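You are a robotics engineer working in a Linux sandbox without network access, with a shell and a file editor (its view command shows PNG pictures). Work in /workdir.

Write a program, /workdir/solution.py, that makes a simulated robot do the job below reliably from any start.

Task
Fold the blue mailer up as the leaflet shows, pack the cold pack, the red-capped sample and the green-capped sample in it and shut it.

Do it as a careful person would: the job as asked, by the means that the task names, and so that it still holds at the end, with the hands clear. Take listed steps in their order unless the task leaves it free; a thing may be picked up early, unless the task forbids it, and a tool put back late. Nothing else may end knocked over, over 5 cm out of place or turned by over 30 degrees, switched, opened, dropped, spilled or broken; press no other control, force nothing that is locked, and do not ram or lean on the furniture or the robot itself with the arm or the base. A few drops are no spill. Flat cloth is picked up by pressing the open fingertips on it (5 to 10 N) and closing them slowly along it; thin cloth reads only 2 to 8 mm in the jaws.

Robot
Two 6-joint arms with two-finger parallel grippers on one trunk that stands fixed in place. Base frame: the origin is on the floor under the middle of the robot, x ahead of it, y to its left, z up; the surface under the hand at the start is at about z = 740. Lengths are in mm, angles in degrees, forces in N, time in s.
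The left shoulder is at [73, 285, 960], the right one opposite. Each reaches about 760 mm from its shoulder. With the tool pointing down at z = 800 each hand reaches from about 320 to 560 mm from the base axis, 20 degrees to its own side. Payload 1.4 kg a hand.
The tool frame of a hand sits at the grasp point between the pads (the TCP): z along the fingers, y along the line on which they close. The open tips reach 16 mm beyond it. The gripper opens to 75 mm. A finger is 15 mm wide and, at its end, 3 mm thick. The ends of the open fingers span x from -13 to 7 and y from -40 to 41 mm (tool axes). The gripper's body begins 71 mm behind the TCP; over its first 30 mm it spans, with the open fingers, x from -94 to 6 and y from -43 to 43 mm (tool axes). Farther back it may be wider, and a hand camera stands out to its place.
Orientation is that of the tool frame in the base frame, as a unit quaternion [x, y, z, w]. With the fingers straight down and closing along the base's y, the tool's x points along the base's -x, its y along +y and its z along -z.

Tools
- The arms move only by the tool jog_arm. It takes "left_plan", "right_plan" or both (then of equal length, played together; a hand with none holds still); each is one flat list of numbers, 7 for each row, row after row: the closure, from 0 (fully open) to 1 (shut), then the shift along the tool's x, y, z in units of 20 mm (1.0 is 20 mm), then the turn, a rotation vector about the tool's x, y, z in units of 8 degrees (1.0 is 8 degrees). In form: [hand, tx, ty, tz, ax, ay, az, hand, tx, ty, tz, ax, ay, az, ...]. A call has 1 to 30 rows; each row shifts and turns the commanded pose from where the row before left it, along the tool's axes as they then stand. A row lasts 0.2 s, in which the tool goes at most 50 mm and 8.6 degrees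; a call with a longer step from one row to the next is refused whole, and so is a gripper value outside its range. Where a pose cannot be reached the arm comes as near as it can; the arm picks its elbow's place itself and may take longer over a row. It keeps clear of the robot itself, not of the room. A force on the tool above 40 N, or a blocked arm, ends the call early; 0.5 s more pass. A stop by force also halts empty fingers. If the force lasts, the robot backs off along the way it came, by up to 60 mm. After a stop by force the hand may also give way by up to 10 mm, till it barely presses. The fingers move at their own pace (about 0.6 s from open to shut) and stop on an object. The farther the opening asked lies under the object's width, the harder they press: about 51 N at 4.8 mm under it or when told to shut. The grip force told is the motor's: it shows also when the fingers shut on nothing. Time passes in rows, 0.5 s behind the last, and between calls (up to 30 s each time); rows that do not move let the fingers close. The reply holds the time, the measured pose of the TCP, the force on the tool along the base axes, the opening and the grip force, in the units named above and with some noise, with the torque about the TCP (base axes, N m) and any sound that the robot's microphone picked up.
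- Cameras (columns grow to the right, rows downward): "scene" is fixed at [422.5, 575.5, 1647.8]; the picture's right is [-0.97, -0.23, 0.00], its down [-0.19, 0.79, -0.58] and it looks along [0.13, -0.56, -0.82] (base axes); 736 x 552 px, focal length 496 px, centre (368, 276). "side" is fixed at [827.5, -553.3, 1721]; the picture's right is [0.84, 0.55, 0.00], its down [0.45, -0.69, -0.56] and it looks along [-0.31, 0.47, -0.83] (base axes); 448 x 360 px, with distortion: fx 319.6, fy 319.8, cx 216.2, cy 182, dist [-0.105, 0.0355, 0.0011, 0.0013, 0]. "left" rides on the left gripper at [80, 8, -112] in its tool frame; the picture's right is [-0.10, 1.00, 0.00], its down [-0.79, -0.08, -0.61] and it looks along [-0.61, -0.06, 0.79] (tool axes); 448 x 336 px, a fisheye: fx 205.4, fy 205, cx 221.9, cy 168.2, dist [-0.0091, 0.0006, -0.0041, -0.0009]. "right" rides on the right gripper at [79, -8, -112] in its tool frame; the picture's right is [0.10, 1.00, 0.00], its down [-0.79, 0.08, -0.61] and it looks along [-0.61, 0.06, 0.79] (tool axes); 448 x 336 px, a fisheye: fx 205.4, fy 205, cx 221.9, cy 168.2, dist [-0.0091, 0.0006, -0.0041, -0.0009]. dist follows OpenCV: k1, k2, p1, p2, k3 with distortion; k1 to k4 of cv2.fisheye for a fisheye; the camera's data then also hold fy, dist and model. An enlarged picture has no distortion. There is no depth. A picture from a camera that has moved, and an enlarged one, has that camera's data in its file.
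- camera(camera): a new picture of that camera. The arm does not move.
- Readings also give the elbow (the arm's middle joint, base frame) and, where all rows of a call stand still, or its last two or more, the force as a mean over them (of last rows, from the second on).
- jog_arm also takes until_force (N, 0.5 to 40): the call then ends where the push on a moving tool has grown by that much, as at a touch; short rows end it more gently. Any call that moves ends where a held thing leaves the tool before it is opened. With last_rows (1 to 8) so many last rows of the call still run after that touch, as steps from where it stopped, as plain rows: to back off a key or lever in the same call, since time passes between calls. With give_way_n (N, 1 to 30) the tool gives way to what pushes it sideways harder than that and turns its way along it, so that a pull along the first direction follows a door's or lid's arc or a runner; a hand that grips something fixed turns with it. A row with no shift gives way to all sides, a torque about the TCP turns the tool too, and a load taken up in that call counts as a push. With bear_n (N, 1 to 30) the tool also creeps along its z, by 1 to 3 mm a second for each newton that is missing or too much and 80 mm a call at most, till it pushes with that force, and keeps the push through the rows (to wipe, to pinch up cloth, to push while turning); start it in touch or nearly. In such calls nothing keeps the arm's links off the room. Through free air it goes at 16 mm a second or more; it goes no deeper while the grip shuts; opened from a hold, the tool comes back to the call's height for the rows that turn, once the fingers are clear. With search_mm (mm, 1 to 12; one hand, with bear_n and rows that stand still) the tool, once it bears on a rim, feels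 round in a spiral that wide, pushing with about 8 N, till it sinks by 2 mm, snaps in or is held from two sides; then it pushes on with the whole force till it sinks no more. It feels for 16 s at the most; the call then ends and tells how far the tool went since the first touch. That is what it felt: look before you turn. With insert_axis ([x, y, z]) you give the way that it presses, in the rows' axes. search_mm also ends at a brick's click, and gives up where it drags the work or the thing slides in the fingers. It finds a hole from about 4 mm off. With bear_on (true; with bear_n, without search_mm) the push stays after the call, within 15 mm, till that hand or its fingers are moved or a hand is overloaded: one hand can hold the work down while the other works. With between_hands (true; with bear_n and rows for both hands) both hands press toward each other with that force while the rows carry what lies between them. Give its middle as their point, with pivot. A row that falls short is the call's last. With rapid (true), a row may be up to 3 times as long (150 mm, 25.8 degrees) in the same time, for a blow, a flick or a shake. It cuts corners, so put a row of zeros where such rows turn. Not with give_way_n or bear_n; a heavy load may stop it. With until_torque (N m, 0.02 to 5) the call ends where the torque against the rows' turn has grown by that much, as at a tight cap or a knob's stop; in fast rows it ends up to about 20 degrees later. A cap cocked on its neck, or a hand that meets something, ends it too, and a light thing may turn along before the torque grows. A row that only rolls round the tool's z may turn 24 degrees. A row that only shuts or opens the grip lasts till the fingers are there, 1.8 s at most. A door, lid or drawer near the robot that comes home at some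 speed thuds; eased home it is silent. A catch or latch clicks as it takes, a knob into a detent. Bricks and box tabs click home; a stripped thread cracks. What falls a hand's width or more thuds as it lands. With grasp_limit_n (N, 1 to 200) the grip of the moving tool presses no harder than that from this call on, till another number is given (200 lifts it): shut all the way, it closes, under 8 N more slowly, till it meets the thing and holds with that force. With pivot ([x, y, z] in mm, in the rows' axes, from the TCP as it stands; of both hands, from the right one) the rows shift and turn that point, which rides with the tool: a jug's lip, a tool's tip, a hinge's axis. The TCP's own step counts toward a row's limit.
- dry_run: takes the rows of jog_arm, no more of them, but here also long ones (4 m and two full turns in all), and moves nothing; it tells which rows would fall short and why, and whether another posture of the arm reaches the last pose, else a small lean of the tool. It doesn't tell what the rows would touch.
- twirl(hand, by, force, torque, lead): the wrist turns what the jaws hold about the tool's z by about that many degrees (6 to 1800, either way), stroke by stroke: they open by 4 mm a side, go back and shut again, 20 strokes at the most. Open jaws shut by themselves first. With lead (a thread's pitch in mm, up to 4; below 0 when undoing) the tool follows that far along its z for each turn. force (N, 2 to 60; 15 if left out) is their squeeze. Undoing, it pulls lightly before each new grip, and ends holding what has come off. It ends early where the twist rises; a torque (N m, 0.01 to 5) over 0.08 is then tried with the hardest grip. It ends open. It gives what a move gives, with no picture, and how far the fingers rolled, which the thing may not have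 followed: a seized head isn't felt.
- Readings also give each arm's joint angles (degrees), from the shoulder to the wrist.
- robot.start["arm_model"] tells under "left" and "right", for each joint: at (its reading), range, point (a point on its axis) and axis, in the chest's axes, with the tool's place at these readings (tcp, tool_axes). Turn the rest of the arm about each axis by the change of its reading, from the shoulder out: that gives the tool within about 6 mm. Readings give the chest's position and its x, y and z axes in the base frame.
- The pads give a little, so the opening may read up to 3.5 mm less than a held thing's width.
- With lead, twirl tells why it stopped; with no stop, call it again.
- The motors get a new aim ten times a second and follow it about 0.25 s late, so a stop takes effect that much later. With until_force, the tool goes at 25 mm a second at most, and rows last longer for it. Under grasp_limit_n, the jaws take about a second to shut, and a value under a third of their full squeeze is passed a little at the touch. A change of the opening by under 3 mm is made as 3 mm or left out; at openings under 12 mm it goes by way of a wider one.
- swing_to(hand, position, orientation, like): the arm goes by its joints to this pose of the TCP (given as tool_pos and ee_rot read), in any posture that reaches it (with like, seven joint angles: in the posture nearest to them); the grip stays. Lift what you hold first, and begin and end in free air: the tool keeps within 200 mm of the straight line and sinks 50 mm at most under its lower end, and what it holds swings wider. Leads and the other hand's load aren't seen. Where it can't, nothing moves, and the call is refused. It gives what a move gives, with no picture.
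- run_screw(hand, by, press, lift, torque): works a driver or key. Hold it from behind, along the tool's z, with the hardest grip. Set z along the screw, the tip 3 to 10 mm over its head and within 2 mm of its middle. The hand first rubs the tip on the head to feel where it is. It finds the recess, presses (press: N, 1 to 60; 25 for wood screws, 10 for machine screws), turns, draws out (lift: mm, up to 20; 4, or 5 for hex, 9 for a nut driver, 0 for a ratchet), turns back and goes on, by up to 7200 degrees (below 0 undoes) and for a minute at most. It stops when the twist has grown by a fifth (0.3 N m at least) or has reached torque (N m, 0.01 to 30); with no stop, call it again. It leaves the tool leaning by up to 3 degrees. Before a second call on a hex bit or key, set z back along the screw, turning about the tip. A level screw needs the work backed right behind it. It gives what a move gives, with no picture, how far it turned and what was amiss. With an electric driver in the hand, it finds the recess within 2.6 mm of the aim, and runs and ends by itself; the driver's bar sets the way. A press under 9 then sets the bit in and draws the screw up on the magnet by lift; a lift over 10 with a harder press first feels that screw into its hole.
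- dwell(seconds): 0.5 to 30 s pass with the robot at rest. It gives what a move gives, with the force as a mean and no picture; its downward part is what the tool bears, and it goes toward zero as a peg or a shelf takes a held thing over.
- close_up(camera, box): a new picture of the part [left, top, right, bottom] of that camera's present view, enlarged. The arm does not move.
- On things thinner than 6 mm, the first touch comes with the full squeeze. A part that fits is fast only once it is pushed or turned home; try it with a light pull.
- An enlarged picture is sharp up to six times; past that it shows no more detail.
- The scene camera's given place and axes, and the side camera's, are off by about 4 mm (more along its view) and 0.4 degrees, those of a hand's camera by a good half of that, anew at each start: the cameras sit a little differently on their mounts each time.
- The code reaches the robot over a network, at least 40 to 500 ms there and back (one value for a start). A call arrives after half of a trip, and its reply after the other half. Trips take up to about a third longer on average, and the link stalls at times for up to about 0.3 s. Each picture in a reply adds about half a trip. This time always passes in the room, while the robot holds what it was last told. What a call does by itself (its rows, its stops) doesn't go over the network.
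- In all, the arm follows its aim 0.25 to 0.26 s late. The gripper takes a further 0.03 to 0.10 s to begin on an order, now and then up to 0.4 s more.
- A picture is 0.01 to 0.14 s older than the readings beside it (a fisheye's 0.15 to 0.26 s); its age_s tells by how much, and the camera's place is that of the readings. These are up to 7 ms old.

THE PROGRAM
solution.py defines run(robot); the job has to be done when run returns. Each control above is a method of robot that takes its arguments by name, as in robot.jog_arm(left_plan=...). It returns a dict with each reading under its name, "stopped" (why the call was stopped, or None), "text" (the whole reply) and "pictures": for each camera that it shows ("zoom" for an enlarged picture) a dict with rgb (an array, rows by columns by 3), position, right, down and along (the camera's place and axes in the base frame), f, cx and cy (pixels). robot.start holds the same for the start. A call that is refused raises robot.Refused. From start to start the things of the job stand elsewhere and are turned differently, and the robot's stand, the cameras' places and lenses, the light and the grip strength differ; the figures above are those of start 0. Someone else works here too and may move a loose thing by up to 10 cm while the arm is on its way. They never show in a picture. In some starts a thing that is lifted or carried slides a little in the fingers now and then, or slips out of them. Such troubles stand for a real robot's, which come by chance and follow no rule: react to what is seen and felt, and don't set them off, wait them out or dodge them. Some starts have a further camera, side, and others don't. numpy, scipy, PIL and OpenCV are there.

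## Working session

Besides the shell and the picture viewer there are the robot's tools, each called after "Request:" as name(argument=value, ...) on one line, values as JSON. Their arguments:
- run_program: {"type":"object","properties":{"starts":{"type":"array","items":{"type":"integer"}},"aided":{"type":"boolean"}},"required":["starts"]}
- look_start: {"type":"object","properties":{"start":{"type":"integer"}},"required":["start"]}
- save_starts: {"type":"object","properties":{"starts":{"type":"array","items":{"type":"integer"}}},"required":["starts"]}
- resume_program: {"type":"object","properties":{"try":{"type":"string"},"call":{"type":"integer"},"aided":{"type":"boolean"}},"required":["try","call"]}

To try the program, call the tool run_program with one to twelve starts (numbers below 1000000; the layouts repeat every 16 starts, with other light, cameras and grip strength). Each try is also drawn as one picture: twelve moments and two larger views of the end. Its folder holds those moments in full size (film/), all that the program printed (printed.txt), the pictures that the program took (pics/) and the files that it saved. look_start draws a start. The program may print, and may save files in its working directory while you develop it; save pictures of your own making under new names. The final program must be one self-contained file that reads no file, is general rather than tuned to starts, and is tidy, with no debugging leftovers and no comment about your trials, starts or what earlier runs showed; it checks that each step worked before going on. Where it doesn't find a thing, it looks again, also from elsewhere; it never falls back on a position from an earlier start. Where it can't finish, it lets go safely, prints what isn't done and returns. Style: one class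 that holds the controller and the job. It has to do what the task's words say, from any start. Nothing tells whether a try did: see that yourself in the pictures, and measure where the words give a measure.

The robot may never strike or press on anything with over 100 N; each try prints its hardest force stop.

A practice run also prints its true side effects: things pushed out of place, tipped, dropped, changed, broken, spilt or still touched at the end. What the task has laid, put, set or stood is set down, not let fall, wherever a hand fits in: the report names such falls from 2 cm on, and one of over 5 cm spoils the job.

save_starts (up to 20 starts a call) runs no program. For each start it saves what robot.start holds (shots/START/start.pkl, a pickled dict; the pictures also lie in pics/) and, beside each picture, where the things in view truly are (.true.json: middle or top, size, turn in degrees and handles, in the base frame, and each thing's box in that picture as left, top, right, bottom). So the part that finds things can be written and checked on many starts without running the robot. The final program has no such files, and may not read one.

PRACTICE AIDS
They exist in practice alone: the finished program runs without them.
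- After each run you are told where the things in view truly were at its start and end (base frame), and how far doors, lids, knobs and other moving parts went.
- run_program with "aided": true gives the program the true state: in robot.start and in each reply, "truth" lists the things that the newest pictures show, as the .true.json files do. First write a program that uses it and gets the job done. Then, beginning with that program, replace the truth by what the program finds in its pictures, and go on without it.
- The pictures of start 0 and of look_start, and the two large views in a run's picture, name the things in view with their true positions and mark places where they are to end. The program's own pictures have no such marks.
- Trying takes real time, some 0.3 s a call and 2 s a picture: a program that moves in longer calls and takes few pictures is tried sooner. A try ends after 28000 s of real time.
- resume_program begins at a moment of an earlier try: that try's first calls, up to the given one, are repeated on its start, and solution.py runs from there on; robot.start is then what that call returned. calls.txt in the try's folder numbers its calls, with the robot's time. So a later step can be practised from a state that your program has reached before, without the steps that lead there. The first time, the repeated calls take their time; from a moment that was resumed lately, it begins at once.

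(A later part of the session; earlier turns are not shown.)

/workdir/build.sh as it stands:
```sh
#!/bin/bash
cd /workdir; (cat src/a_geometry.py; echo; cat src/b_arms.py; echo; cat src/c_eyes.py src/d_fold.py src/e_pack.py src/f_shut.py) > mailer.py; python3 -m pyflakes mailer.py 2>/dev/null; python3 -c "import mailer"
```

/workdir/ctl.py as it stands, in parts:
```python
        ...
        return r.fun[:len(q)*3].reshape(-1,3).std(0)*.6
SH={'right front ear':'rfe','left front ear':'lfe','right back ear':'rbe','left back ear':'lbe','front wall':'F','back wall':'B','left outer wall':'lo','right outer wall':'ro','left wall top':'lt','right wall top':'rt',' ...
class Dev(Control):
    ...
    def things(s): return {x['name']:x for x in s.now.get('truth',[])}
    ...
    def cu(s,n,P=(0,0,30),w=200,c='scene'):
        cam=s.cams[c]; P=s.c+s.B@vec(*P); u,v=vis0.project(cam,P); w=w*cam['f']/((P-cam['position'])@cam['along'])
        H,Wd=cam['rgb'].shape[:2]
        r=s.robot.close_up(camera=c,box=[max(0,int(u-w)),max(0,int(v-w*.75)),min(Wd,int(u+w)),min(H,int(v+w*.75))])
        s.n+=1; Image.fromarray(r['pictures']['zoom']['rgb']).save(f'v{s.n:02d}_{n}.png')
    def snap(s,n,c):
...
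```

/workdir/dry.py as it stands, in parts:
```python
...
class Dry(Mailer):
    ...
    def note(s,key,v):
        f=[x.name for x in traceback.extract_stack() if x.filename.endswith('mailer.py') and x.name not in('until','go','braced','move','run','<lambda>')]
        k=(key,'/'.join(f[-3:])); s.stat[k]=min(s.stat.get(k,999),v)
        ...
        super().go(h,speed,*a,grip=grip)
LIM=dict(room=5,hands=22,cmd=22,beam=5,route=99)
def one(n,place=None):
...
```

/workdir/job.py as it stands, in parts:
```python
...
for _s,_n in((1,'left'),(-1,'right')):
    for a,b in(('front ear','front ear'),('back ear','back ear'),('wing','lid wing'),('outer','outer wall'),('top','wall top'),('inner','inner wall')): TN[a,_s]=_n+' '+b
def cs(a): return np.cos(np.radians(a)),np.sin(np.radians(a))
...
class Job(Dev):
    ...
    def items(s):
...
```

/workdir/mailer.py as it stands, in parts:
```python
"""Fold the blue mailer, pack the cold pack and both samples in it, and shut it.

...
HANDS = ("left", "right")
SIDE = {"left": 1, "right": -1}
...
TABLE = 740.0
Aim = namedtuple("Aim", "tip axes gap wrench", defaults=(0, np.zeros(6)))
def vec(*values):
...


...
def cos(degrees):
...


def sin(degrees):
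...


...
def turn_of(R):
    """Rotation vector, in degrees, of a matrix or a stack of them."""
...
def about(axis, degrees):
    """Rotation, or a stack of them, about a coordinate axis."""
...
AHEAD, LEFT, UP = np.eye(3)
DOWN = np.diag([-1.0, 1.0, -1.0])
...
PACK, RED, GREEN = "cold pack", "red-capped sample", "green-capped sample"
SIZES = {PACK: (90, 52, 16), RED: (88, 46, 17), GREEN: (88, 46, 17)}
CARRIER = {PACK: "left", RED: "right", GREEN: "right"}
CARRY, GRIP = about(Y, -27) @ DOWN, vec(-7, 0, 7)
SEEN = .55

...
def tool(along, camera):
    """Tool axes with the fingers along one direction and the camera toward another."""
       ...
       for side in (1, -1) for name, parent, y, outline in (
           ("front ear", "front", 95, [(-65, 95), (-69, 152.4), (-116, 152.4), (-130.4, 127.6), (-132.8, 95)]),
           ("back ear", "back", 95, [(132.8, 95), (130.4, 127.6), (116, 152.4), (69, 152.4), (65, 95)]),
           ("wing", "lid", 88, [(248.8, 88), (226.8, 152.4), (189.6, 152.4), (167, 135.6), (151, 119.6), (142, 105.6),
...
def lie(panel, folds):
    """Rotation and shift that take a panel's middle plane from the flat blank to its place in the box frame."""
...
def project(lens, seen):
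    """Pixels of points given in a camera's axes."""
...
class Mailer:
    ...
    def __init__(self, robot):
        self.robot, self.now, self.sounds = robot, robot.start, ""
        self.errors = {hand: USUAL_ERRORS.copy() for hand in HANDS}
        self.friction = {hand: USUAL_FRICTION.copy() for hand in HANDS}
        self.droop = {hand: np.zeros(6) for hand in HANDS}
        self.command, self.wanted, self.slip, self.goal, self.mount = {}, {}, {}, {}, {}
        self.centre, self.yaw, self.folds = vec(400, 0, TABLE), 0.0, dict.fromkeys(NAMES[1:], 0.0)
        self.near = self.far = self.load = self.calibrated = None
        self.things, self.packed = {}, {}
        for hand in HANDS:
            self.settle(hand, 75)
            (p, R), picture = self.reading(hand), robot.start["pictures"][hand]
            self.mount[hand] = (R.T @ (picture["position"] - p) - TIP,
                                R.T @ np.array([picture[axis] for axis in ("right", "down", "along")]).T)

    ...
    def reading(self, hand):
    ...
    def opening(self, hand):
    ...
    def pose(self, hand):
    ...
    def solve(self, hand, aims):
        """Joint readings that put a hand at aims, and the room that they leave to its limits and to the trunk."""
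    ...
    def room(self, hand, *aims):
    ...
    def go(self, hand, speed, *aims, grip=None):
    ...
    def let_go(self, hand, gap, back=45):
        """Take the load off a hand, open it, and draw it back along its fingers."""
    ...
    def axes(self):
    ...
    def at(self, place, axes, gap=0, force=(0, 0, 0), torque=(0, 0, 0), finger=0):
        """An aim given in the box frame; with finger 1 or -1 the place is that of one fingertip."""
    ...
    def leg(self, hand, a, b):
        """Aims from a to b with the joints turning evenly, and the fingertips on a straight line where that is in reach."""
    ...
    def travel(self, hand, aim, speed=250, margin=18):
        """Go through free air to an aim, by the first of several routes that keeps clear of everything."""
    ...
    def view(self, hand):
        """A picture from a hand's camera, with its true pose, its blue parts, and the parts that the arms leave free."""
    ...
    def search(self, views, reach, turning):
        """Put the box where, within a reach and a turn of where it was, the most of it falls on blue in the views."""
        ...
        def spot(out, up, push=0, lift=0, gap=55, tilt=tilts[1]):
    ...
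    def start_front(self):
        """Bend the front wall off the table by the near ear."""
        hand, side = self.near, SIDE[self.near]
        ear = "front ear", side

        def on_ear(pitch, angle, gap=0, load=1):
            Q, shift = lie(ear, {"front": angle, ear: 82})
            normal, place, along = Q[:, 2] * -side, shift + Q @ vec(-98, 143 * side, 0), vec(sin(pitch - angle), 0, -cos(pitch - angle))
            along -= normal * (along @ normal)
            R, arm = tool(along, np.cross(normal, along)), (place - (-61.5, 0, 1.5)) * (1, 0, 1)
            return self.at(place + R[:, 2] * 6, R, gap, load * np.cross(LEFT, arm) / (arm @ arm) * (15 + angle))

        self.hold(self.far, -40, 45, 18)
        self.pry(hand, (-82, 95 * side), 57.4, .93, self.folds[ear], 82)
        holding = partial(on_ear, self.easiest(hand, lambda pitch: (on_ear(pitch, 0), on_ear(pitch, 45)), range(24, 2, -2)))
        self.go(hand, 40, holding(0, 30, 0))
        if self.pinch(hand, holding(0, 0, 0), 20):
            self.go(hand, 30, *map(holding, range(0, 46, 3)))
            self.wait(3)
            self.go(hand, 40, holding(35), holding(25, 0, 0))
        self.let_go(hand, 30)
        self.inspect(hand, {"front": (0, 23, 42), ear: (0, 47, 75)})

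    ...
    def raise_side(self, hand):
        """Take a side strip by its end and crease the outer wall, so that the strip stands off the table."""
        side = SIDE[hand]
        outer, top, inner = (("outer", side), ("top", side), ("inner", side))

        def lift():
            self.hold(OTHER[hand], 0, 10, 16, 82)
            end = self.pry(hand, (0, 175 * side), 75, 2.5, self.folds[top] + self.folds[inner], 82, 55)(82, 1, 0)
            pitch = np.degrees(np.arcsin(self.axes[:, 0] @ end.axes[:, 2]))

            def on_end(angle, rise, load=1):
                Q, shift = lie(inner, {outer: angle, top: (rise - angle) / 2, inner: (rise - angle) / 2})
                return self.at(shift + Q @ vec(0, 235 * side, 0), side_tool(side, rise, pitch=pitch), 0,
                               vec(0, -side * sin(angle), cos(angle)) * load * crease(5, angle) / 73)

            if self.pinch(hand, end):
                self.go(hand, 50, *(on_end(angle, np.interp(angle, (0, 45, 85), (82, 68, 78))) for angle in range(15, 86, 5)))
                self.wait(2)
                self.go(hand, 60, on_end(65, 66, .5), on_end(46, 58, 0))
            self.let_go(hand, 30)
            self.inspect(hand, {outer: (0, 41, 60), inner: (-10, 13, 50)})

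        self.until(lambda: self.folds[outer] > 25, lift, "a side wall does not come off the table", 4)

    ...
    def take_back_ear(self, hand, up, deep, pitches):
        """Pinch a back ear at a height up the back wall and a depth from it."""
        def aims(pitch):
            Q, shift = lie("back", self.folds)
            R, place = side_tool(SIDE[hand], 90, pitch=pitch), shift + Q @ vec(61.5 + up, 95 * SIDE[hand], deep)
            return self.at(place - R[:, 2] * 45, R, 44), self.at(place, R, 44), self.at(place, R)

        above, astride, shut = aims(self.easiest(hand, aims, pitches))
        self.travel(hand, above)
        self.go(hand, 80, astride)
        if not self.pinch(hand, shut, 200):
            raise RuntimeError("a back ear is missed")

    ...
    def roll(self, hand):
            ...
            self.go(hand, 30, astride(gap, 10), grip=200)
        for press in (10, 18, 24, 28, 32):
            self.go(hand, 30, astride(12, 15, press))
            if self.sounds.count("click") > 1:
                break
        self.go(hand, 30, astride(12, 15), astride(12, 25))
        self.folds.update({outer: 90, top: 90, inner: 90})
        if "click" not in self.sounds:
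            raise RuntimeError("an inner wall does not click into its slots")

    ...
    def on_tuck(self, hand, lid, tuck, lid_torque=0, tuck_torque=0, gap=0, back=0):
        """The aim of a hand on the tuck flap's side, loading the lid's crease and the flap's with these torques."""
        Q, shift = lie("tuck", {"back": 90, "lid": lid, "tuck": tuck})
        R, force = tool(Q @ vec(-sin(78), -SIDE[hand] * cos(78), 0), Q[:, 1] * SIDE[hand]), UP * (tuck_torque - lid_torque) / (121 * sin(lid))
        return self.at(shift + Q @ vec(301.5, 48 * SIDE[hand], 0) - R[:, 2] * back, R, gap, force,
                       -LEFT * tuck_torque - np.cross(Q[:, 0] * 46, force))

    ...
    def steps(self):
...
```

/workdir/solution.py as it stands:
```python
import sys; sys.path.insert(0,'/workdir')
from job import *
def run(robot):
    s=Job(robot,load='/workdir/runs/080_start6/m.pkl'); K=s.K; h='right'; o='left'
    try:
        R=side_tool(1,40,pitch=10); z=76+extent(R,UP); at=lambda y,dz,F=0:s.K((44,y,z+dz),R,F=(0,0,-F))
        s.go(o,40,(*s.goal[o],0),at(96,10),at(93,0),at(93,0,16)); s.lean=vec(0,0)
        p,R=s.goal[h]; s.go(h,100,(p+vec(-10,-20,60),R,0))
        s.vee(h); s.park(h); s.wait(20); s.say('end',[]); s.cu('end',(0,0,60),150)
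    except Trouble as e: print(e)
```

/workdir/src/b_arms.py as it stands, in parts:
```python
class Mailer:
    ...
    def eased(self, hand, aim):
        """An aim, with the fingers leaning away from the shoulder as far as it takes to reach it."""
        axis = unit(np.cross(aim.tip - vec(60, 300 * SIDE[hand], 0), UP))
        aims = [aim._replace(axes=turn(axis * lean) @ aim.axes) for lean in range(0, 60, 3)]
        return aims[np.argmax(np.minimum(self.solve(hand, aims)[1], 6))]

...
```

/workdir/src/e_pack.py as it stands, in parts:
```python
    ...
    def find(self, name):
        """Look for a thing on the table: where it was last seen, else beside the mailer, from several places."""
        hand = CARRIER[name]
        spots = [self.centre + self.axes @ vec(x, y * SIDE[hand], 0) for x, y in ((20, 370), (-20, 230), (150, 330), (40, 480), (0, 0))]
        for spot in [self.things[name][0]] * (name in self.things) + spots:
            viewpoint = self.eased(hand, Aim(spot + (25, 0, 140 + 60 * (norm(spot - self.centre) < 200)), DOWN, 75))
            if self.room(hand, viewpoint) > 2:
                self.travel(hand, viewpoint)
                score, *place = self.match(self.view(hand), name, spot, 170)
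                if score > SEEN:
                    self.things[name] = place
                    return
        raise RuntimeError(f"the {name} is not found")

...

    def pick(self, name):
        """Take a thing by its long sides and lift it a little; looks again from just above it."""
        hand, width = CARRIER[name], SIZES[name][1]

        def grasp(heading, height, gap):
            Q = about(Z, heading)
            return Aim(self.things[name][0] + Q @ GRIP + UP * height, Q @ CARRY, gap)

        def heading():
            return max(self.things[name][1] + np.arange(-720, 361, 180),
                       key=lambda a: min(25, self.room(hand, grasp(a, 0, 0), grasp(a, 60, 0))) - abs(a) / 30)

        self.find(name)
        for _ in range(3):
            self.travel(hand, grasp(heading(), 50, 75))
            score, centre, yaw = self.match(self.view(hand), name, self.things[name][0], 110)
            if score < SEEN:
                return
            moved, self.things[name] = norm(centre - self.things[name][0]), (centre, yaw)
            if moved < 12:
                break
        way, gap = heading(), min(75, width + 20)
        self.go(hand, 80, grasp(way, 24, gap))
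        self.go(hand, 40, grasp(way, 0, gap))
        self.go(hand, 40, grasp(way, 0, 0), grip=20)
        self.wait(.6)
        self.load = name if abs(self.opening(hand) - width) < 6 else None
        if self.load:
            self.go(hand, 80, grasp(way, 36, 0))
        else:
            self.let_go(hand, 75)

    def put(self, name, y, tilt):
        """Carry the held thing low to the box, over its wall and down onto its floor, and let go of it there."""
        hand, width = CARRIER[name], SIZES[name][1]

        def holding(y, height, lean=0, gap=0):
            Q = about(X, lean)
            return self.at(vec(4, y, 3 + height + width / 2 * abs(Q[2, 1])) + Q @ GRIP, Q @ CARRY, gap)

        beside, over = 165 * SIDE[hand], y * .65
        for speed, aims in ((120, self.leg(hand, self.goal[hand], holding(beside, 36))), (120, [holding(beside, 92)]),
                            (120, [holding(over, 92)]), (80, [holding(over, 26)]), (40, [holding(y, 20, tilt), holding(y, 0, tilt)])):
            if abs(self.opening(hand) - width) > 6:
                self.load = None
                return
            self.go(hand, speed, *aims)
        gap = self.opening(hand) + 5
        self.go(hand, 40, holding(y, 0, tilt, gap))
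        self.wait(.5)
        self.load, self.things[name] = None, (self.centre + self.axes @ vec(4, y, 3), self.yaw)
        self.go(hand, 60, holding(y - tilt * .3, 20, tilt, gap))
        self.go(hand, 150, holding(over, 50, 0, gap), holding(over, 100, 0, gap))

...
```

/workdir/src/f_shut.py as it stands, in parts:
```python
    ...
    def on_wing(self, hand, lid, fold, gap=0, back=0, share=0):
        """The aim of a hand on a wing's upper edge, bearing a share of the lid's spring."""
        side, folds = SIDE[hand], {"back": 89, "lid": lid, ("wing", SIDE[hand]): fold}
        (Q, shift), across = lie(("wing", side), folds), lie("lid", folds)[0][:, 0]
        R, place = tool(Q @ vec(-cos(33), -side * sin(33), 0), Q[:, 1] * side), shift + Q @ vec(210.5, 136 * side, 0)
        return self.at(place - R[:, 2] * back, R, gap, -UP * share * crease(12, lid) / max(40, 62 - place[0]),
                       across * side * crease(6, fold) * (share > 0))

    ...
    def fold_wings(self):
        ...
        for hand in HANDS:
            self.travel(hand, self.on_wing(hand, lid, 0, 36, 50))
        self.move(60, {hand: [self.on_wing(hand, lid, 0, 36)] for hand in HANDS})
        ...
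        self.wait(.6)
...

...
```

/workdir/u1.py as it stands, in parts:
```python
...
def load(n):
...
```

```bash
cd /workdir && sed -i 's/vec(-cos(33), -side \* sin(33), 0)/vec(-cos(42), -side * sin(42), 0)/; s/self.on_wing(hand, lid, 0, 36, 50)/self.on_wing(hand, lid, 0, 36, 40)/' src/f_shut.py && ./build.sh && sed -i 's/LIM=dict(room=5,hands=22,cmd=22,beam=5/LIM=dict(room=9,hands=25,cmd=25,beam=8/' dry.py && (python3 dry.py 6 0 1 2 3 > /tmp/d1 & python3 dry.py 4 5 11 12 15 > /tmp/d2; wait; cat /tmp/d1 /tmp/d2)
```

```text
6 (array([416.,  61.]), 0.0) calls 236 rows 2086 pics 55 9s FAIL crease the lid: the right hand cannot reach [412. -87. 840.] ['crease_lid', 'leave_wing', 'go', 'go', 'move'] room park/travel 9; room raise_back/take_back_ear/travel 9; room fold_wings/travel 4; room fold_wings 7; room crease_lid 5; room crease_lid/leave_wing 1
0 (array([417., -75.]), 0.0) calls 236 rows 2068 pics 55 8s FAIL crease the lid: the right hand cannot reach [412. -87. 840.] ['crease_lid', 'leave_wing', 'go', 'go', 'move'] room pick/find/travel 7; room fold_wings/travel 2; room fold_wings 5; room crease_lid 5; room crease_lid/leave_wing 1
1 (array([403.,  66.]), 0.0) calls 236 rows 2100 pics 55 8s FAIL crease the lid: the right hand cannot reach [412. -87. 840.] ['crease_lid', 'leave_wing', 'go', 'go', 'move'] room park/travel 8; room raise_front/start_front 7; room raise_front/start_front/pinch 7; room raise_back/take_back_ear/travel 6; room fold_wings/travel 6; room fold_wings 7; room crease_lid 5; room crease_lid/leave_wing 1
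2 (array([401., -59.]), 0.0) calls 193 rows 1816 pics 42 7s FAIL pack the three things: the right hand finds no free way to [ 270. -376.  797.] ['pack', 'until', 'stow', 'pick', 'pick'] room park/travel 7; room raise_front/start_front 6; room raise_front/start_front/pinch 6; room raise_back/take_back_ear/travel 6
3 (array([416., -59.]), 0.0) calls 236 rows 2099 pics 55 8s FAIL crease the lid: the right hand cannot reach [412. -87. 840.] ['crease_lid', 'leave_wing', 'go', 'go', 'move'] room park/travel 9; room lift/hold/travel 7; room raise_back/park/travel 7; room raise_back/take_back_ear/travel 9; room fold_wings/travel 5; room fold_wings 7; room crease_lid 5; room crease_lid/leave_wing 1
4 (array([413.,  69.]), 0.0) calls 236 rows 2118 pics 55 9s FAIL crease the lid: the right hand cannot reach [412. -87. 840.] ['crease_lid', 'leave_wing', 'go', 'go', 'move'] room park/travel 9; room raise_front/start_front 8; room raise_front/start_front/pinch 8; room pick/find/travel 6; room fold_wings/travel 4; room fold_wings 7; room crease_lid 5; room crease_lid/leave_wing 1
5 (array([412., -62.]), 0.0) calls 236 rows 2108 pics 55 8s FAIL crease the lid: the right hand cannot reach [412. -87. 840.] ['crease_lid', 'leave_wing', 'go', 'go', 'move'] room raise_front/start_front 8; room lift/hold/travel 8; room raise_back/park/travel 8; room pick/find/travel 8; room fold_wings/travel 5; room fold_wings 7; room crease_lid 5; room crease_lid/leave_wing 1
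11 (array([413.,  56.]), 0.0) calls 236 rows 2084 pics 55 8s FAIL crease the lid: the right hand cannot reach [412. -87. 840.] ['crease_lid', 'leave_wing', 'go', 'go', 'move'] room park/travel 9; room raise_front/start_front 8; room raise_front/start_front/pinch 8; room pick/find/travel 7; room fold_wings/travel 6; room fold_wings 7; room crease_lid 5; room crease_lid/leave_wing 1
12 (array([415., -59.]), 0.0) calls 193 rows 1807 pics 42 7s FAIL pack the three things: the right hand finds no free way to [ 299. -453.  797.] ['pack', 'until', 'stow', 'pick', 'pick'] room park/travel 8; room lift/hold/travel 8; room raise_back/park/travel 8
15 (array([403.,  60.]), 0.0) calls 237 rows 2127 pics 55 8s FAIL crease the lid: the right hand cannot reach [412. -87. 840.] ['crease_lid', 'leave_wing', 'go', 'go', 'move'] room raise_front/start_front 7; room raise_front/start_front/pinch 7; room fold_wings/travel 7; room fold_wings 7; room crease_lid 5; room crease_lid/leave_wing 1
```

```bash
cd /workdir && cat > u4.py <<'E'
from dry import *
d=Dry(6)
def w(hand,lid,fold,p,back=0):
    side, folds = SIDE[hand], {"back": 89, "lid": lid, ("wing", SIDE[hand]): fold}
    Q, shift = lie(("wing", side), folds)
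    R, place = tool(Q @ vec(-cos(p), -side * sin(p), 0), Q[:, 1] * side), shift + Q @ vec(210.5, 136 * side, 0)
    return d.at(place - R[:, 2] * back, R)
for x in (400,415,425,435,450):
  for p in (28,33,38,42):
    o=[]
    for y,h in ((60,'left'),(60,'right'),(0,'left')):
        d.centre=vec(x,y,TABLE); o.append([round(d.room(h,w(h,l,f,p,b))) for l,f,b in (((-4,0,40),(-4,0,0)) if y else ((0,0,0),(0,50,0),(0,98,0),(42,98,0),(42,91,45)))])
    print(x,p,o,d.solve('left',[w('left',42,91,p,45),w('left',0,98,p)])[0].round().tolist())
E
python3 u4.py
```

```text
400 28 [[7, 17], [12, 21], [27, 55, 46, 21, -1]] [[-61.0, 7.0, 64.0, -33.0, 55.0, -34.0], [-36.0, 21.0, 7.0, 42.0, 18.0, -40.0]]
400 33 [[8, 17], [16, 25], [30, 63, 47, 23, 0]] [[-63.0, 13.0, 68.0, -48.0, 59.0, -29.0], [-37.0, 18.0, 12.0, 35.0, 22.0, -41.0]]
400 38 [[8, 18], [20, 29], [32, 57, 45, 21, 2]] [[-65.0, 22.0, 70.0, -67.0, 63.0, -23.0], [-39.0, 16.0, 17.0, 29.0, 26.0, -41.0]]
400 42 [[8, 18], [23, 32], [33, 53, 43, 7, 3]] [[-66.0, 31.0, 71.0, -85.0, 66.0, -16.0], [-40.0, 14.0, 21.0, 24.0, 30.0, -40.0]]
415 28 [[4, 14], [8, 17], [25, 54, 46, 29, 7]] [[-58.0, 9.0, 63.0, -36.0, 53.0, -31.0], [-34.0, 24.0, 3.0, 42.0, 18.0, -39.0]]
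415 33 [[5, 15], [13, 22], [27, 62, 52, 26, 8]] [[-60.0, 15.0, 66.0, -52.0, 57.0, -26.0], [-36.0, 21.0, 9.0, 36.0, 22.0, -39.0]]
415 38 [[5, 15], [17, 26], [29, 61, 52, 20, 9]] [[-61.0, 23.0, 69.0, -70.0, 60.0, -20.0], [-38.0, 18.0, 14.0, 29.0, 26.0, -39.0]]
415 42 [[5, 16], [20, 29], [31, 56, 50, 7, 1]] [[-63.0, 32.0, 69.0, -87.0, 62.0, -14.0], [-39.0, 17.0, 19.0, 24.0, 29.0, -39.0]]
425 28 [[1, 12], [4, 15], [23, 53, 45, 30, 12]] [[-56.0, 10.0, 62.0, -38.0, 51.0, -29.0], [-34.0, 26.0, 1.0, 43.0, 18.0, -38.0]]
425 33 [[2, 13], [10, 19], [25, 61, 52, 28, 13]] [[-58.0, 16.0, 65.0, -53.0, 55.0, -25.0], [-35.0, 23.0, 7.0, 36.0, 21.0, -38.0]]
425 38 [[3, 13], [14, 23], [28, 63, 57, 20, 14]] [[-59.0, 24.0, 68.0, -71.0, 58.0, -19.0], [-37.0, 20.0, 12.0, 29.0, 25.0, -38.0]]
425 42 [[3, 14], [17, 27], [29, 58, 55, 7, 1]] [[-61.0, 33.0, 68.0, -87.0, 60.0, -13.0], [-38.0, 18.0, 17.0, 24.0, 28.0, -38.0]]
435 28 [[-2, 9], [-2, 11], [21, 52, 45, 31, 17]] [[-54.0, 11.0, 61.0, -39.0, 50.0, -27.0], [-33.0, 27.0, -2.0, 43.0, 17.0, -38.0]]
435 33 [[-1, 10], [6, 16], [23, 61, 51, 29, 18]] [[-56.0, 17.0, 64.0, -54.0, 53.0, -23.0], [-34.0, 24.0, 4.0, 37.0, 21.0, -38.0]]
435 38 [[0, 11], [11, 21], [26, 66, 58, 19, 16]] [[-57.0, 25.0, 66.0, -72.0, 57.0, -18.0], [-36.0, 21.0, 10.0, 30.0, 25.0, -37.0]]
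435 42 [[0, 11], [15, 24], [27, 61, 60, 7, 1]] [[-59.0, 33.0, 67.0, -87.0, 59.0, -12.0], [-37.0, 20.0, 15.0, 24.0, 28.0, -37.0]]
450 28 [[-10, 5], [-42, -1], [18, 51, 44, 34, 24]] [[-51.0, 13.0, 59.0, -41.0, 47.0, -25.0], [-32.0, 30.0, -6.0, 44.0, 17.0, -37.0]]
450 33 [[-7, 6], [-12, 10], [20, 59, 51, 31, 22]] [[-53.0, 19.0, 63.0, -56.0, 51.0, -21.0], [-33.0, 27.0, 1.0, 37.0, 21.0, -37.0]]
450 38 [[-6, 7], [5, 16], [22, 68, 58, 19, 16]] [[-55.0, 26.0, 65.0, -72.0, 54.0, -16.0], [-35.0, 24.0, 7.0, 30.0, 24.0, -36.0]]
450 42 [[-5, 8], [10, 20], [24, 64, 61, 8, 1]] [[-56.0, 34.0, 65.0, -87.0, 56.0, -11.0], [-36.0, 22.0, 11.0, 24.0, 27.0, -36.0]]
```

```bash
cd /workdir && sed -i 's/vec(-cos(42), -side \* sin(42), 0)/vec(-cos(34), -side * sin(34), 0)/; s/self.travel(hand, self.on_wing(hand, lid, 0, 36, 40))/self.travel(hand, self.eased(hand, self.on_wing(hand, lid, 0, 36, 40)))/' src/f_shut.py && sed -i 's/np.minimum(self.solve(hand, aims)\[1\], 6)/np.minimum(self.solve(hand, aims)[1], 9)/' src/b_arms.py && ./build.sh && cat > u4.py <<'E'
from dry import *
for n in range(16):
    d=Dry(n); o=str(n)
    for name in SIZES:
        c,yaw=d.things[name]; h=CARRIER[name]
        def g(a,z,p): Q=about(Z,a); return Aim(c+Q@GRIP+UP*z,Q@about(Y,-p)@DOWN,0)
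        r=[max((round(d.room(h,g(a,0,p),g(a,50,p))),int(a)) for a in yaw+np.arange(-360,361,180)) for p in (27,15,0)]
        o+=f' | {c[:2].astype(int)} {r}'
    print(o)
E
python3 u4.py; sed -n '/^def run/,$p' runs/041_start6/solution.py | cut -c1-300;  cat runs/041_start6/printed.txt | head -30 | cut -c1-250
```

```text
0 | [475 343] [(59, 393), (54, 393), (32, 393)] | [ 439 -497] [(59, 337), (55, 337), (29, 337)] | [ 550 -421] [(27, 422), (23, 422), (18, 242)]
1 | [350 490] [(14, 372), (24, 372), (38, 372)] | [ 312 -253] [(24, 93), (33, 93), (39, 93)] | [ 413 -283] [(44, 396), (55, 396), (42, 396)]
2 | [362 420] [(24, 338), (33, 338), (46, 338)] | [ 276 -379] [(-17, 333), (-8, 333), (5, 333)] | [ 388 -424] [(32, 1), (41, 1), (42, 1)]
3 | [390 330] [(44, 432), (50, 432), (46, 432)] | [ 358 -443] [(29, 55), (36, 55), (44, 55)] | [ 490 -440] [(43, 273), (38, 273), (29, 273)]
4 | [470 573] [(61, 363), (41, 363), (0, 363)] | [ 392 -251] [(29, 89), (36, 89), (43, 89)] | [ 560 -270] [(42, 304), (31, 304), (7, 304)]
5 | [427 362] [(33, 292), (39, 292), (42, 292)] | [ 342 -449] [(36, 294), (47, 294), (46, 294)] | [ 481 -410] [(63, 303), (48, 303), (29, 303)]
6 | [406 515] [(42, 462), (44, 462), (37, 462)] | [ 334 -288] [(15, 329), (23, 329), (36, 329)] | [ 502 -273] [(64, 15), (52, 15), (26, 15)]
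7 | [458 461] [(24, 295), (29, 295), (35, 295)] | [ 387 -273] [(36, 393), (48, 393), (45, 393)] | [ 514 -320] [(68, 12), (50, 12), (23, 12)]
8 | [427 469] [(62, 74), (51, 74), (35, 74)] | [ 330 -353] [(21, 42), (28, 42), (39, 42)] | [ 455 -287] [(61, 309), (51, 309), (37, 309)]
9 | [383 458] [(31, 349), (40, 349), (41, 349)] | [ 359 -348] [(32, 274), (39, 274), (48, 274)] | [ 499 -268] [(63, 353), (53, 353), (26, 353)]
10 | [339 470] [(8, 355), (17, 355), (32, 355)] | [ 285 -261] [(-1, 43), (6, 43), (17, 43)] | [ 402 -340] [(20, 265), (28, 265), (36, 265)]
11 | [373 462] [(28, 342), (37, 342), (42, 342)] | [ 359 -371] [(39, 407), (46, 407), (48, 407)] | [ 477 -298] [(43, 430), (43, 430), (35, 430)]
12 | [356 345] [(38, 426), (44, 426), (49, 426)] | [ 306 -451] [(-6, 377), (3, 377), (17, 377)] | [ 457 -411] [(59, 314), (54, 314), (33, 314)]
13 | [419 316] [(42, 72), (47, 72), (43, 72)] | [ 350 -458] [(16, 379), (25, 379), (40, 379)] | [ 500 -476] [(48, 280), (37, 280), (22, 280)]
14 | [414 467] [(47, 13), (56, 13), (36, 13)] | [ 379 -333] [(31, 342), (40, 342), (45, 342)] | [ 510 -280] [(66, 394), (49, 394), (25, 394)]
15 | [365 479] [(49, 454), (52, 454), (43, 454)] | [ 336 -305] [(15, 331), (23, 331), (36, 331)] | [ 443 -265] [(22, 277), (28, 277), (35, 277)]
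def run(robot):
    s=Job(robot); s.B=np.eye(3); h='left'; p0,R0=s.reading(h); out=[]
    def lim(y,z,Q):
        p,R=p0,R0; rows=[]
        for x in (380,100):
            a=vec(x,y,740+z)-Q[:,2]*16; rows+=[.3,*(R.T@(a-p)/20),*(np.degrees(log_turn(R.T@Q))/8)]; p,R=a,Q
        t=robot.dry_run(left_plan=rows)['text']; m=re.search(r'row 2: (.*?); short by ([\d.]+)',t); out.append((y,z,Q,t))
        if 'row 1:' in t: return '  r1 '
        return f'{100+float(m[2]):4.0f}{"a" if "other arm" in m[1] else "j" if "joint" in m[1] else m[1][-5:]}' if m else '  ok '
    for n,Q in (('down',DOWN),('r-90',side_tool(1,90,roll=-90)),('r-90p10',side_tool(1,90,roll=-90,pitch=10)),('r-90p-10',side_tool(1,90,roll=-90,pitch=-10)),('p20',side_tool(1,90,pitch=20)),('p-20',side_tool(1,90,pitch=-20)),('s60',side_tool(1,60)),('s45',side_tool(1,45)),('r-45',side_tool(1,90,rol
        print(n,[lim(y,20,Q) for y in (-50,0,50,100,150,200,250)],file=s.log)
    pickle.dump(out,open('lim.pkl','wb'))
```

```bash
cd /workdir && python3 - <<'E'
p='/workdir/src/e_pack.py'; s=open(p).read()
a=s.index("    def pick(self, name):"); b=s.index("    def put(self")
s=s[:a]+'''    def pick(self, name):
        """Take a thing by its long sides, after a last look from just above it. Where the trunk is in the way of the
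        carrying posture, the thing is only turned on the spot."""
        hand, width = CARRIER[name], SIZES[name][1]

        def grasp(way, height, gap=0):
            Q = about(Z, way[0])
            return Aim(self.things[name][0] + Q @ GRIP + UP * height, Q @ about(Y, -way[1]) @ DOWN, gap)

        def best_way():
            ways = [(self.things[name][1] + more, pitch) for more in (0, 180) for pitch in (CARRY_PITCH, 0, -12, -24)]
            rooms = [self.room(hand, grasp(way, 0), grasp(way, 50)) for way in ways]
            return max(zip(ways, rooms), key=lambda pair: (pair[1] > 4 and pair[0][1] == CARRY_PITCH, pair[1]))[0]

        self.find(name)
        for _ in range(3):
            self.travel(hand, grasp(best_way(), 50, 75))
            score, centre, yaw = self.match(self.view(hand), name, self.things[name][0], 110)
            if score < SEEN:
                return
            moved, self.things[name] = norm(centre - self.things[name][0]), (centre, yaw)
            if moved < 12:
                break
        way, gap = best_way(), min(75, width + 20)
        self.travel(hand, grasp(way, 30, gap), 100)
        self.go(hand, 40, grasp(way, 0, gap))
        self.go(hand, 40, grasp(way, 0), grip=20)
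        self.wait(.6)
        if abs(self.opening(hand) - width) < 6 and way[1] == CARRY_PITCH:
            self.load = name
            return self.go(hand, 80, grasp(way, 36))
        if abs(self.opening(hand) - width) < 6:
            across = max((90, 270), key=lambda heading: self.room(hand, grasp((heading, way[1]), 0), grasp((heading, CARRY_PITCH), 0)))
            self.go(hand, 60, grasp(way, 3), *self.leg(hand, grasp(way, 3), grasp((across, way[1]), 3)), grasp((across, way[1]), 0))
        self.let_go(hand, gap)

'''+s[b:]
open(p,'w').write(s)
p='/workdir/src/a_geometry.py'; s=open(p).read()
s=s.replace("CARRY, GRIP = about(Y, -27) @ DOWN, vec(-7, 0, 7)\n","CARRY_PITCH, GRIP = 27, vec(-7, 0, 7)\n")
open(p,'w').write(s)
p='/workdir/src/e_pack.py'; s=open(p).read()
s=s.replace("Q @ CARRY, gap)","Q @ about(Y, -CARRY_PITCH) @ DOWN, gap)")
open(p,'w').write(s)
E
./build.sh
cat > dev.py <<'E'
import pickle,sys,traceback,time,os
from mailer import *
from PIL import Image
np.set_printoptions(precision=1,suppress=True,linewidth=200)
TN={'front':'front wall','back':'back wall','lid':'lid','tuck':'tuck flap'}; SH={'front':'F','back':'B','lid':'lid','tuck':'tuck'}
for _s,_n in((1,'left'),(-1,'right')):
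    for a,b,c in(('front ear','front ear','fe'),('back ear','back ear','be'),('wing','lid wing','w'),('outer','outer wall','o'),('top','wall top','t'),('inner','inner wall','i')): TN[a,_s]=_n+' '+b; SH[a,_s]=_n[0]+c
def f(v,n=0): return '['+' '.join(f'{x:.{n}f}' for x in v)+']'
def where(k=2):
    w=[x.name for x in traceback.extract_stack() if x.filename.endswith('mailer.py') and x.name not in('until','go','braced','move','run','<lambda>','inspect')]
    return '/'.join(w[-k:])
class Spy:
    def __init__(s,robot,dev): s._r,s._d=robot,dev; s.Refused=robot.Refused; s.start=robot.start
    def __getattr__(s,name):
        def call(**k):
            r=getattr(s._r,name)(**k); s._d.calls+=1; s._d.heard(r); return r
        return call
class Dev(Mailer):
    trust=False
    def __init__(s,robot,load=None):
        s.log=open('log.txt','w'); s.calls=0; s.true={}; s.seen={}; s.tf=dict.fromkeys(TN,0.); s.shown=dict(s.tf); s.gauge=(0,0j); s.t=0; s.n=0; s.cams=dict(robot.start.get('pictures',{}))
        if load:
            s.__dict__.update(pickle.load(open(load,'rb'))); s.robot=Spy(robot,s)
        else: s.heard(robot.start); super().__init__(Spy(robot,s))
    def save(s,name):
        pickle.dump({k:v for k,v in s.__dict__.items() if k not in('robot','log','n','trust')},open(name+'.pkl','wb')); s.p('saved',name,s.calls)
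    def p(s,*a): print(f'{s.t:.0f}',*a,file=s.log,flush=True)
    def heard(s,r):
        s.t=r.get('time_s',s.t)
        if r.get('truth'):
            s.seen={x['name']:x for x in r['truth']}; s.true.update(s.seen)
            s.tf.update({k:s.seen['blue mailer '+n]['now'] for k,n in TN.items() if 'blue mailer '+n in s.seen})
        for l in r.get('text','').split('\n'):
            if r is not getattr(s,'_start',None) and re.search('stopped|heard|reach|refus',l): s.p('>>',l[:220])
    def true_box(s):
        t=s.seen; m=s.true['blue mailer']; P=[(0,0)]; Q=[m['centre'][:2]]
        for k,p in (('front wall',(-61.5,0)),('back wall',(61.5,0)),('left outer wall',(0,98.3)),('right outer wall',(0,-98.3))):
            if 'blue mailer '+k in t: P.append(p); Q.append(t['blue mailer '+k]['pivot'][:2])
        P,Q=np.array(P)@(1,1j),np.array(Q)@(1,1j); w=((Q-Q.mean())*(P-P.mean()).conj()).sum()+3000*np.exp(1j*np.radians(m['yaw']+90)); w/=abs(w); c=Q.mean()-w*P.mean()
        return s.mine((c.real,c.imag),np.degrees(np.angle(w)))
    def mine(s,c,yaw):
        z=complex(*c[:2])*np.exp(1j*np.radians(s.gauge[0]))+s.gauge[1]; return vec(z.real,z.imag,TABLE),yaw+s.gauge[0]
    def changes(s):
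        o=''
        for k,v in s.tf.items():
            if abs(v-s.shown[k])>1.5: o+=f' {SH[k]}={v:.0f}'; s.shown[k]=v
        m=s.true.get('blue mailer')
        if m:
            b=(*m['centre'],m['yaw']+90,m['tilt'])
            if abs(np.subtract(b,s.shown.get('b',0))).max()>1.5: o+=' box'+f(b); s.shown['b']=b
        for k in SIZES:
            m=s.true.get(k)
            if m:
                b=(*m['centre'],m['yaw'],m['tilt'])
                if abs(np.subtract(b,s.shown.get(k,0))).max()>2.5: o+=' '+k[:3]+f(b); s.shown[k]=b
        return o
    def move(s,speed,paths,grip=None,stops=2):
        super().move(speed,paths,grip,stops); o=where()
        for h in paths:
            p=s.pose(h)[0]; o+=f" {h[0]}{f((p-s.centre)@s.axes)} e{f((p-s.goal[h].tip)@s.axes)} g{s.opening(h):.0f}"
            if norm(s.goal[h].wrench[:3])>.3: o+=' F'+f(s.goal[h].wrench[:3]@s.axes)
        s.p(o+s.changes())
    def wait(s,t):
        super().wait(t); s.p('wait',t,f([s.opening(h) for h in HANDS],1)+s.changes())
    def learn_errors(s,views):
        r=super().learn_errors(views); s.p('cal',[len(v) for v in views.values()],f'{r:.2f}',s.centre,f'{s.yaw:.1f}'); return r
    def calibrate(s):
        super().calibrate()
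        if s.seen:
            s.gauge=(0,0j); c,y=s.true_box(); s.gauge=(s.yaw-y,complex(*s.centre[:2])-complex(*c[:2])*np.exp(1j*np.radians(s.yaw-y))); s.p('gauge',s.centre-c,f'{s.yaw-y:.1f}')
        for h in HANDS: s.p(h,f(s.errors[h],1),f(s.friction[h],2),f(s.droop[h],2))
    def small(s,v): return dict(lens=v['lens'],eye=v['eye'],frame=v['frame'],slack=v['slack'],free=(v['free']>.5))
    def track(s,views,ranges):
        rec=dict(views=[s.small(v) for v in views],ranges=ranges,prior=(s.centre,s.yaw,dict(s.folds)),where=where(3),t=s.t); t0=time.process_time()
        r=super().track(views,ranges); rec['got']=(s.centre,s.yaw,dict(s.folds))
        o=f"LOOK {where(3)} {r:.2f} {time.process_time()-t0:.1f}s "
        if s.seen:
            c,y=s.true_box(); fresh=[k for k,n in TN.items() if 'blue mailer '+n in s.seen]; rec['truth']=(c,y,dict(s.tf),fresh,s.true['blue mailer'])
            o+=f"d{f((s.centre-c)[:2],1)} {s.yaw-y:.1f} "+' '.join(f"{SH[k]} {s.folds[k]:.0f}/{s.tf[k]:.0f}{'' if k in fresh else '?'}" for k in TN if k in ranges or (k in fresh and abs(s.folds[k]-s.tf[k])>5))
            if s.trust: s.centre,s.yaw=c,y; s.folds.update({k:s.tf[k] for k in fresh})
        else: o+=f"{f(s.centre[:2])} {s.yaw:.1f} "+' '.join(f"{SH[k]} {s.folds[k]:.0f}" for k in ranges)
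        s.p(o); s.n+=1; pickle.dump(rec,open(f'look{s.calls:03d}.pkl','wb')); return r
    def match(s,view,name,middle,reach):
        sc,c,yaw=r=super().match(view,name,middle,reach); o=f'MATCH {where(2)} {name[:3]} {sc:.2f} {f(c[:2])} {yaw}'
        if name in s.seen:
            tc,ty=s.mine(s.seen[name]['centre'],s.seen[name]['yaw']); k=180 if name==PACK else 360; o+=f" d{f((c-tc)[:2])} {(yaw-ty+k/2)%k-k/2:.0f}"
        s.p(o); pickle.dump(dict(view=s.small(view),args=(name,middle,reach),got=r,truth=s.seen.get(name) and (tc,ty)),open(f'match{s.calls:03d}.pkl','wb')); return r
    def cu(s,n,P=(0,0,30),w=200,c='scene'):
        if c not in s.cams: return
        cam=s.cams[c]; P=s.centre+s.axes@vec(*P); seen=np.array([cam[k] for k in('right','down','along')])@(P-cam['position']); u,v=project(cam,seen); w=w*cam['f']/seen[2]; H,W=cam['rgb'].shape[:2]
        r=s.robot.close_up(camera=c,box=[max(0,int(u-w)),max(0,int(v-w*.75)),min(W,int(u+w)),min(H,int(v+w*.75))])
        s.n+=1; Image.fromarray(r['pictures']['zoom']['rgb']).save(f'v{s.n:02d}_{n}.png')
    def play(s,first=0,last=99):
        for k,(name,step) in enumerate(s.steps()):
            if not first<=k<=last: continue
            try: s.p('====',k,name); step(); s.save(f's{k+1}')
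            except Exception as e:
                s.p('FAIL',k,repr(e),[(x.name,x.lineno) for x in traceback.extract_tb(e.__traceback__)][1:]); print('FAIL',k,e); s.cu('fail'); return False
        return True
E
cat > solution.py <<'E'
import sys; sys.path.insert(0,'/workdir')
from dev import *
def run(robot):
    s=Dev(robot); s.trust=True
    h='right'; p0,R0=s.reading(h)
    def lim(y,z,Q):
        p,R=p0,R0; rows=[]
        for x in (400,100):
            a=vec(x,y,740+z)-Q[:,2]*16; rows+=[.3,*(R.T@(a-p)/20),*(turn_of(R.T@Q)/8)]; p,R=a,Q
        t=robot.dry_run(right_plan=rows)['text']; s.calls+=1; m=re.search(r'row 2: (.*?); short by ([\d.]+)',t)
        if 'row 1:' in t: return 'r1'
        return f'{100+float(m[2]):4.0f}{m[1][-9:]}' if m else 'ok'
    for z in (7,57): s.p([lim(-y,z,about(Y,-27)@DOWN) for y in (200,260,320,350,380,410,450,500)])
    s.play()
E
cat > lg.sh <<'E'
#!/bin/bash
# lg.sh [pattern] [run-prefix]
for r in $(ls -d /workdir/runs/${2:-[0-9]}*_start*/ | tail -${K:-1}); do echo $r; grep -E "${1:-LOOK|MATCH|FAIL|>>|====|cal |gauge|saved}" $r/log.txt | cut -c1-${W:-200} | tail -${N:-120}; done
E
chmod +x lg.sh; python3 dry.py 6 2
```

```text
6 (array([416.,  61.]), 0.0) calls 280 rows 2507 pics 65 10s room inspect/park/travel 7; room crease_lid/leave_wing 6; cmd crease_lid/leave_wing/let_go 18; room crease_lid/travel 8
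2 (array([401., -59.]), 0.0) calls 232 rows 2126 pics 59 7s FAIL pack the three things: the red-capped sample does not get into the box ['pack'] room park/travel 7; room raise_front/start_front 6; room raise_front/start_front/pinch 6
```

Request:
run_program(starts=[6], aided=true)

```text
start 6: the program ran to its end; ended at 122 s after 73 calls; force stops 0; side effects: none; picture: runs/085_start6/film.png
truly, at the start (base frame, mm): blue mailer middle [399.0, 61.0, 741.0], turned -90.0 degrees; cold pack middle [406.0, 515.0, 748.0], turned 102.0 degrees; blue mailer inside top [403.0, 61.0, 743.0], turned -90.0 degrees; red-capped sample middle [334.0, -288.0, 748.0], turned -31.0 degrees; green-capped sample middle [502.0, -273.0, 748.0], turned -165.0 degrees; blue mailer left front ear middle [302.0, 184.0, 741.0], turned to -0.0 degrees (shut 90.0, open 0.0); blue mailer right front ear middle [302.0, -62.0, 741.0], turned to -0.0 degrees (shut 90.0, open 0.0); blue mailer front wall middle [301.0, 61.0, 741.0], turned to 0.0 degrees (shut 90.0, open 0.0); blue mailer left outer wall middle [399.0, 196.0, 741.0], turned to 0.0 degrees (shut 90.0, open 0.0); blue mailer left wall top middle [399.0, 236.0, 741.0], turned to 0.0 degrees (shut 90.0, open 0.0); blue mailer right outer wall middle [399.0, -74.0, 741.0], turned to 0.0 degrees (shut 90.0, open 0.0); blue mailer right wall top middle [399.0, -114.0, 741.0], turned to 0.0 degrees (shut 90.0, open 0.0); blue mailer left inner wall middle [399.0, 275.0, 741.0], turned to 0.0 degrees (shut 90.0, open 0.0); blue mailer right inner wall middle [399.0, -153.0, 741.0], turned to 0.0 degrees (shut 90.0, open 0.0); blue mailer left back ear middle [496.0, 184.0, 741.0], turned to 0.0 degrees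 (shut 90.0, open 0.0); blue mailer back wall middle [497.0, 61.0, 741.0], turned to -0.0 degrees (shut 90.0, open 0.0)
truly, at the end (base frame, mm): blue mailer middle [399.0, 61.0, 741.0], turned -90.0 degrees; cold pack middle [406.0, 515.0, 748.0], turned 102.0 degrees; blue mailer inside top [403.0, 61.0, 743.0], turned -90.0 degrees; red-capped sample middle [334.0, -288.0, 748.0], turned -31.0 degrees; green-capped sample middle [502.0, -273.0, 748.0], turned -165.0 degrees; blue mailer left inner wall middle [399.0, 275.0, 741.0], turned to 0.0 degrees (shut 90.0, open 0.0); blue mailer right inner wall middle [399.0, -153.0, 741.0], turned to 0.0 degrees (shut 90.0, open 0.0); blue mailer left wall top middle [399.0, 236.0, 741.0], turned to 0.0 degrees (shut 90.0, open 0.0); blue mailer right wall top middle [399.0, -114.0, 741.0], turned to 0.0 degrees (shut 90.0, open 0.0); blue mailer left outer wall middle [399.0, 196.0, 741.0], turned to 0.0 degrees (shut 90.0, open 0.0); blue mailer right outer wall middle [399.0, -74.0, 741.0], turned to 0.0 degrees (shut 90.0, open 0.0); blue mailer right front ear middle [302.0, -62.0, 741.0], turned to -0.0 degrees (shut 90.0, open 0.0); blue mailer left front ear middle [302.0, 184.0, 741.0], turned to -0.0 degrees (shut 90.0, open 0.0); blue mailer left back ear middle [496.0, 184.0, 741.0], turned to 0.0 degrees (shut 90.0, open 0.0); blue mailer right back ear middle [496.0, -61.0, 741.0], turned to 0.0 degrees (shut 90.0, open 0.0); blue mailer left lid wing middle [593.0, 176.0, 741.0], turned to 0.0 degrees (shut 90.0, open 0.0)
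truly, parts that move: blue mailer left front ear turns from 90 (shut) to 0 (open) degrees: -0 at the start, -0 to -0 on the way, -0 at the end; blue mailer right front ear turns from 90 (shut) to 0 (open) degrees: -0 at the start, -0 to -0 on the way, -0 at the end; blue mailer front wall turns from 90 (shut) to 0 (open) degrees: 0 at the start, 0 to 0 on the way, 0 at the end; blue mailer left outer wall turns from 90 (shut) to 0 (open) degrees: 0 at the start, 0 to 0 on the way, 0 at the end; blue mailer left wall top turns from 90 (shut) to 0 (open) degrees: 0 at the start, 0 to 0 on the way, 0 at the end; blue mailer right outer wall turns from 90 (shut) to 0 (open) degrees: 0 at the start, 0 to 0 on the way, 0 at the end; blue mailer right wall top turns from 90 (shut) to 0 (open) degrees: 0 at the start, 0 to 0 on the way, 0 at the end; blue mailer left inner wall turns from 90 (shut) to 0 (open) degrees: 0 at the start, 0 to 0 on the way, 0 at the end
FAIL 0 'cold pack'
```

```bash
cd /workdir; head -3 runs/085*/log.txt; ./lg.sh
```

```text
0 [" 319ot's body", " 319ot's body", " 319ot's body", " 319ot's body", " 319ot's body", " 319ot's body", " 214ot's body", 'ok']
0 [" 250ot's body", " 258ot's body", " 258ot's body", " 256ot's body", " 250ot's body", " 203ot's body", " 203ot's body", 'ok']
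0 ==== 0 find the mailer and the things
/workdir/runs/085_start6/
0 ==== 0 find the mailer and the things
14 cal [1, 0] 0.01 [402.8  56.8 740. ] 0.3
25 cal [4, 0] 0.37 [390.   62.1 740. ] 0.7
64 cal [12, 0] 0.64 [390.6  62.8 740. ] 0.6
67 cal [12, 1] 0.62 [395.1  67.  740. ] 1.4
80 cal [12, 4] 0.66 [395.8  67.5 740. ] 1.6
121 cal [12, 12] 0.74 [395.1  66.2 740. ] 1.5
121 gauge [-3.9  5.2  0. ] 1.5
121 FAIL 0 KeyError('cold pack') [('survey', 1125), ('find', 1112)]
```

```bash
cd /workdir && python3 - <<'E'
p='/workdir/src/e_pack.py'; s=open(p).read()
s=s.replace("for spot in [self.things[name][0]] * (name in self.things) + spots:","for spot in ([self.things[name][0]] if name in self.things else []) + spots:")
open(p,'w').write(s)
E
./build.sh; cat > solution.py <<'E'
import sys; sys.path.insert(0,'/workdir')
from dev import *
def run(robot):
    s=Dev(robot); s.trust=True
    s.play()
E
```

```text
(no output)
```

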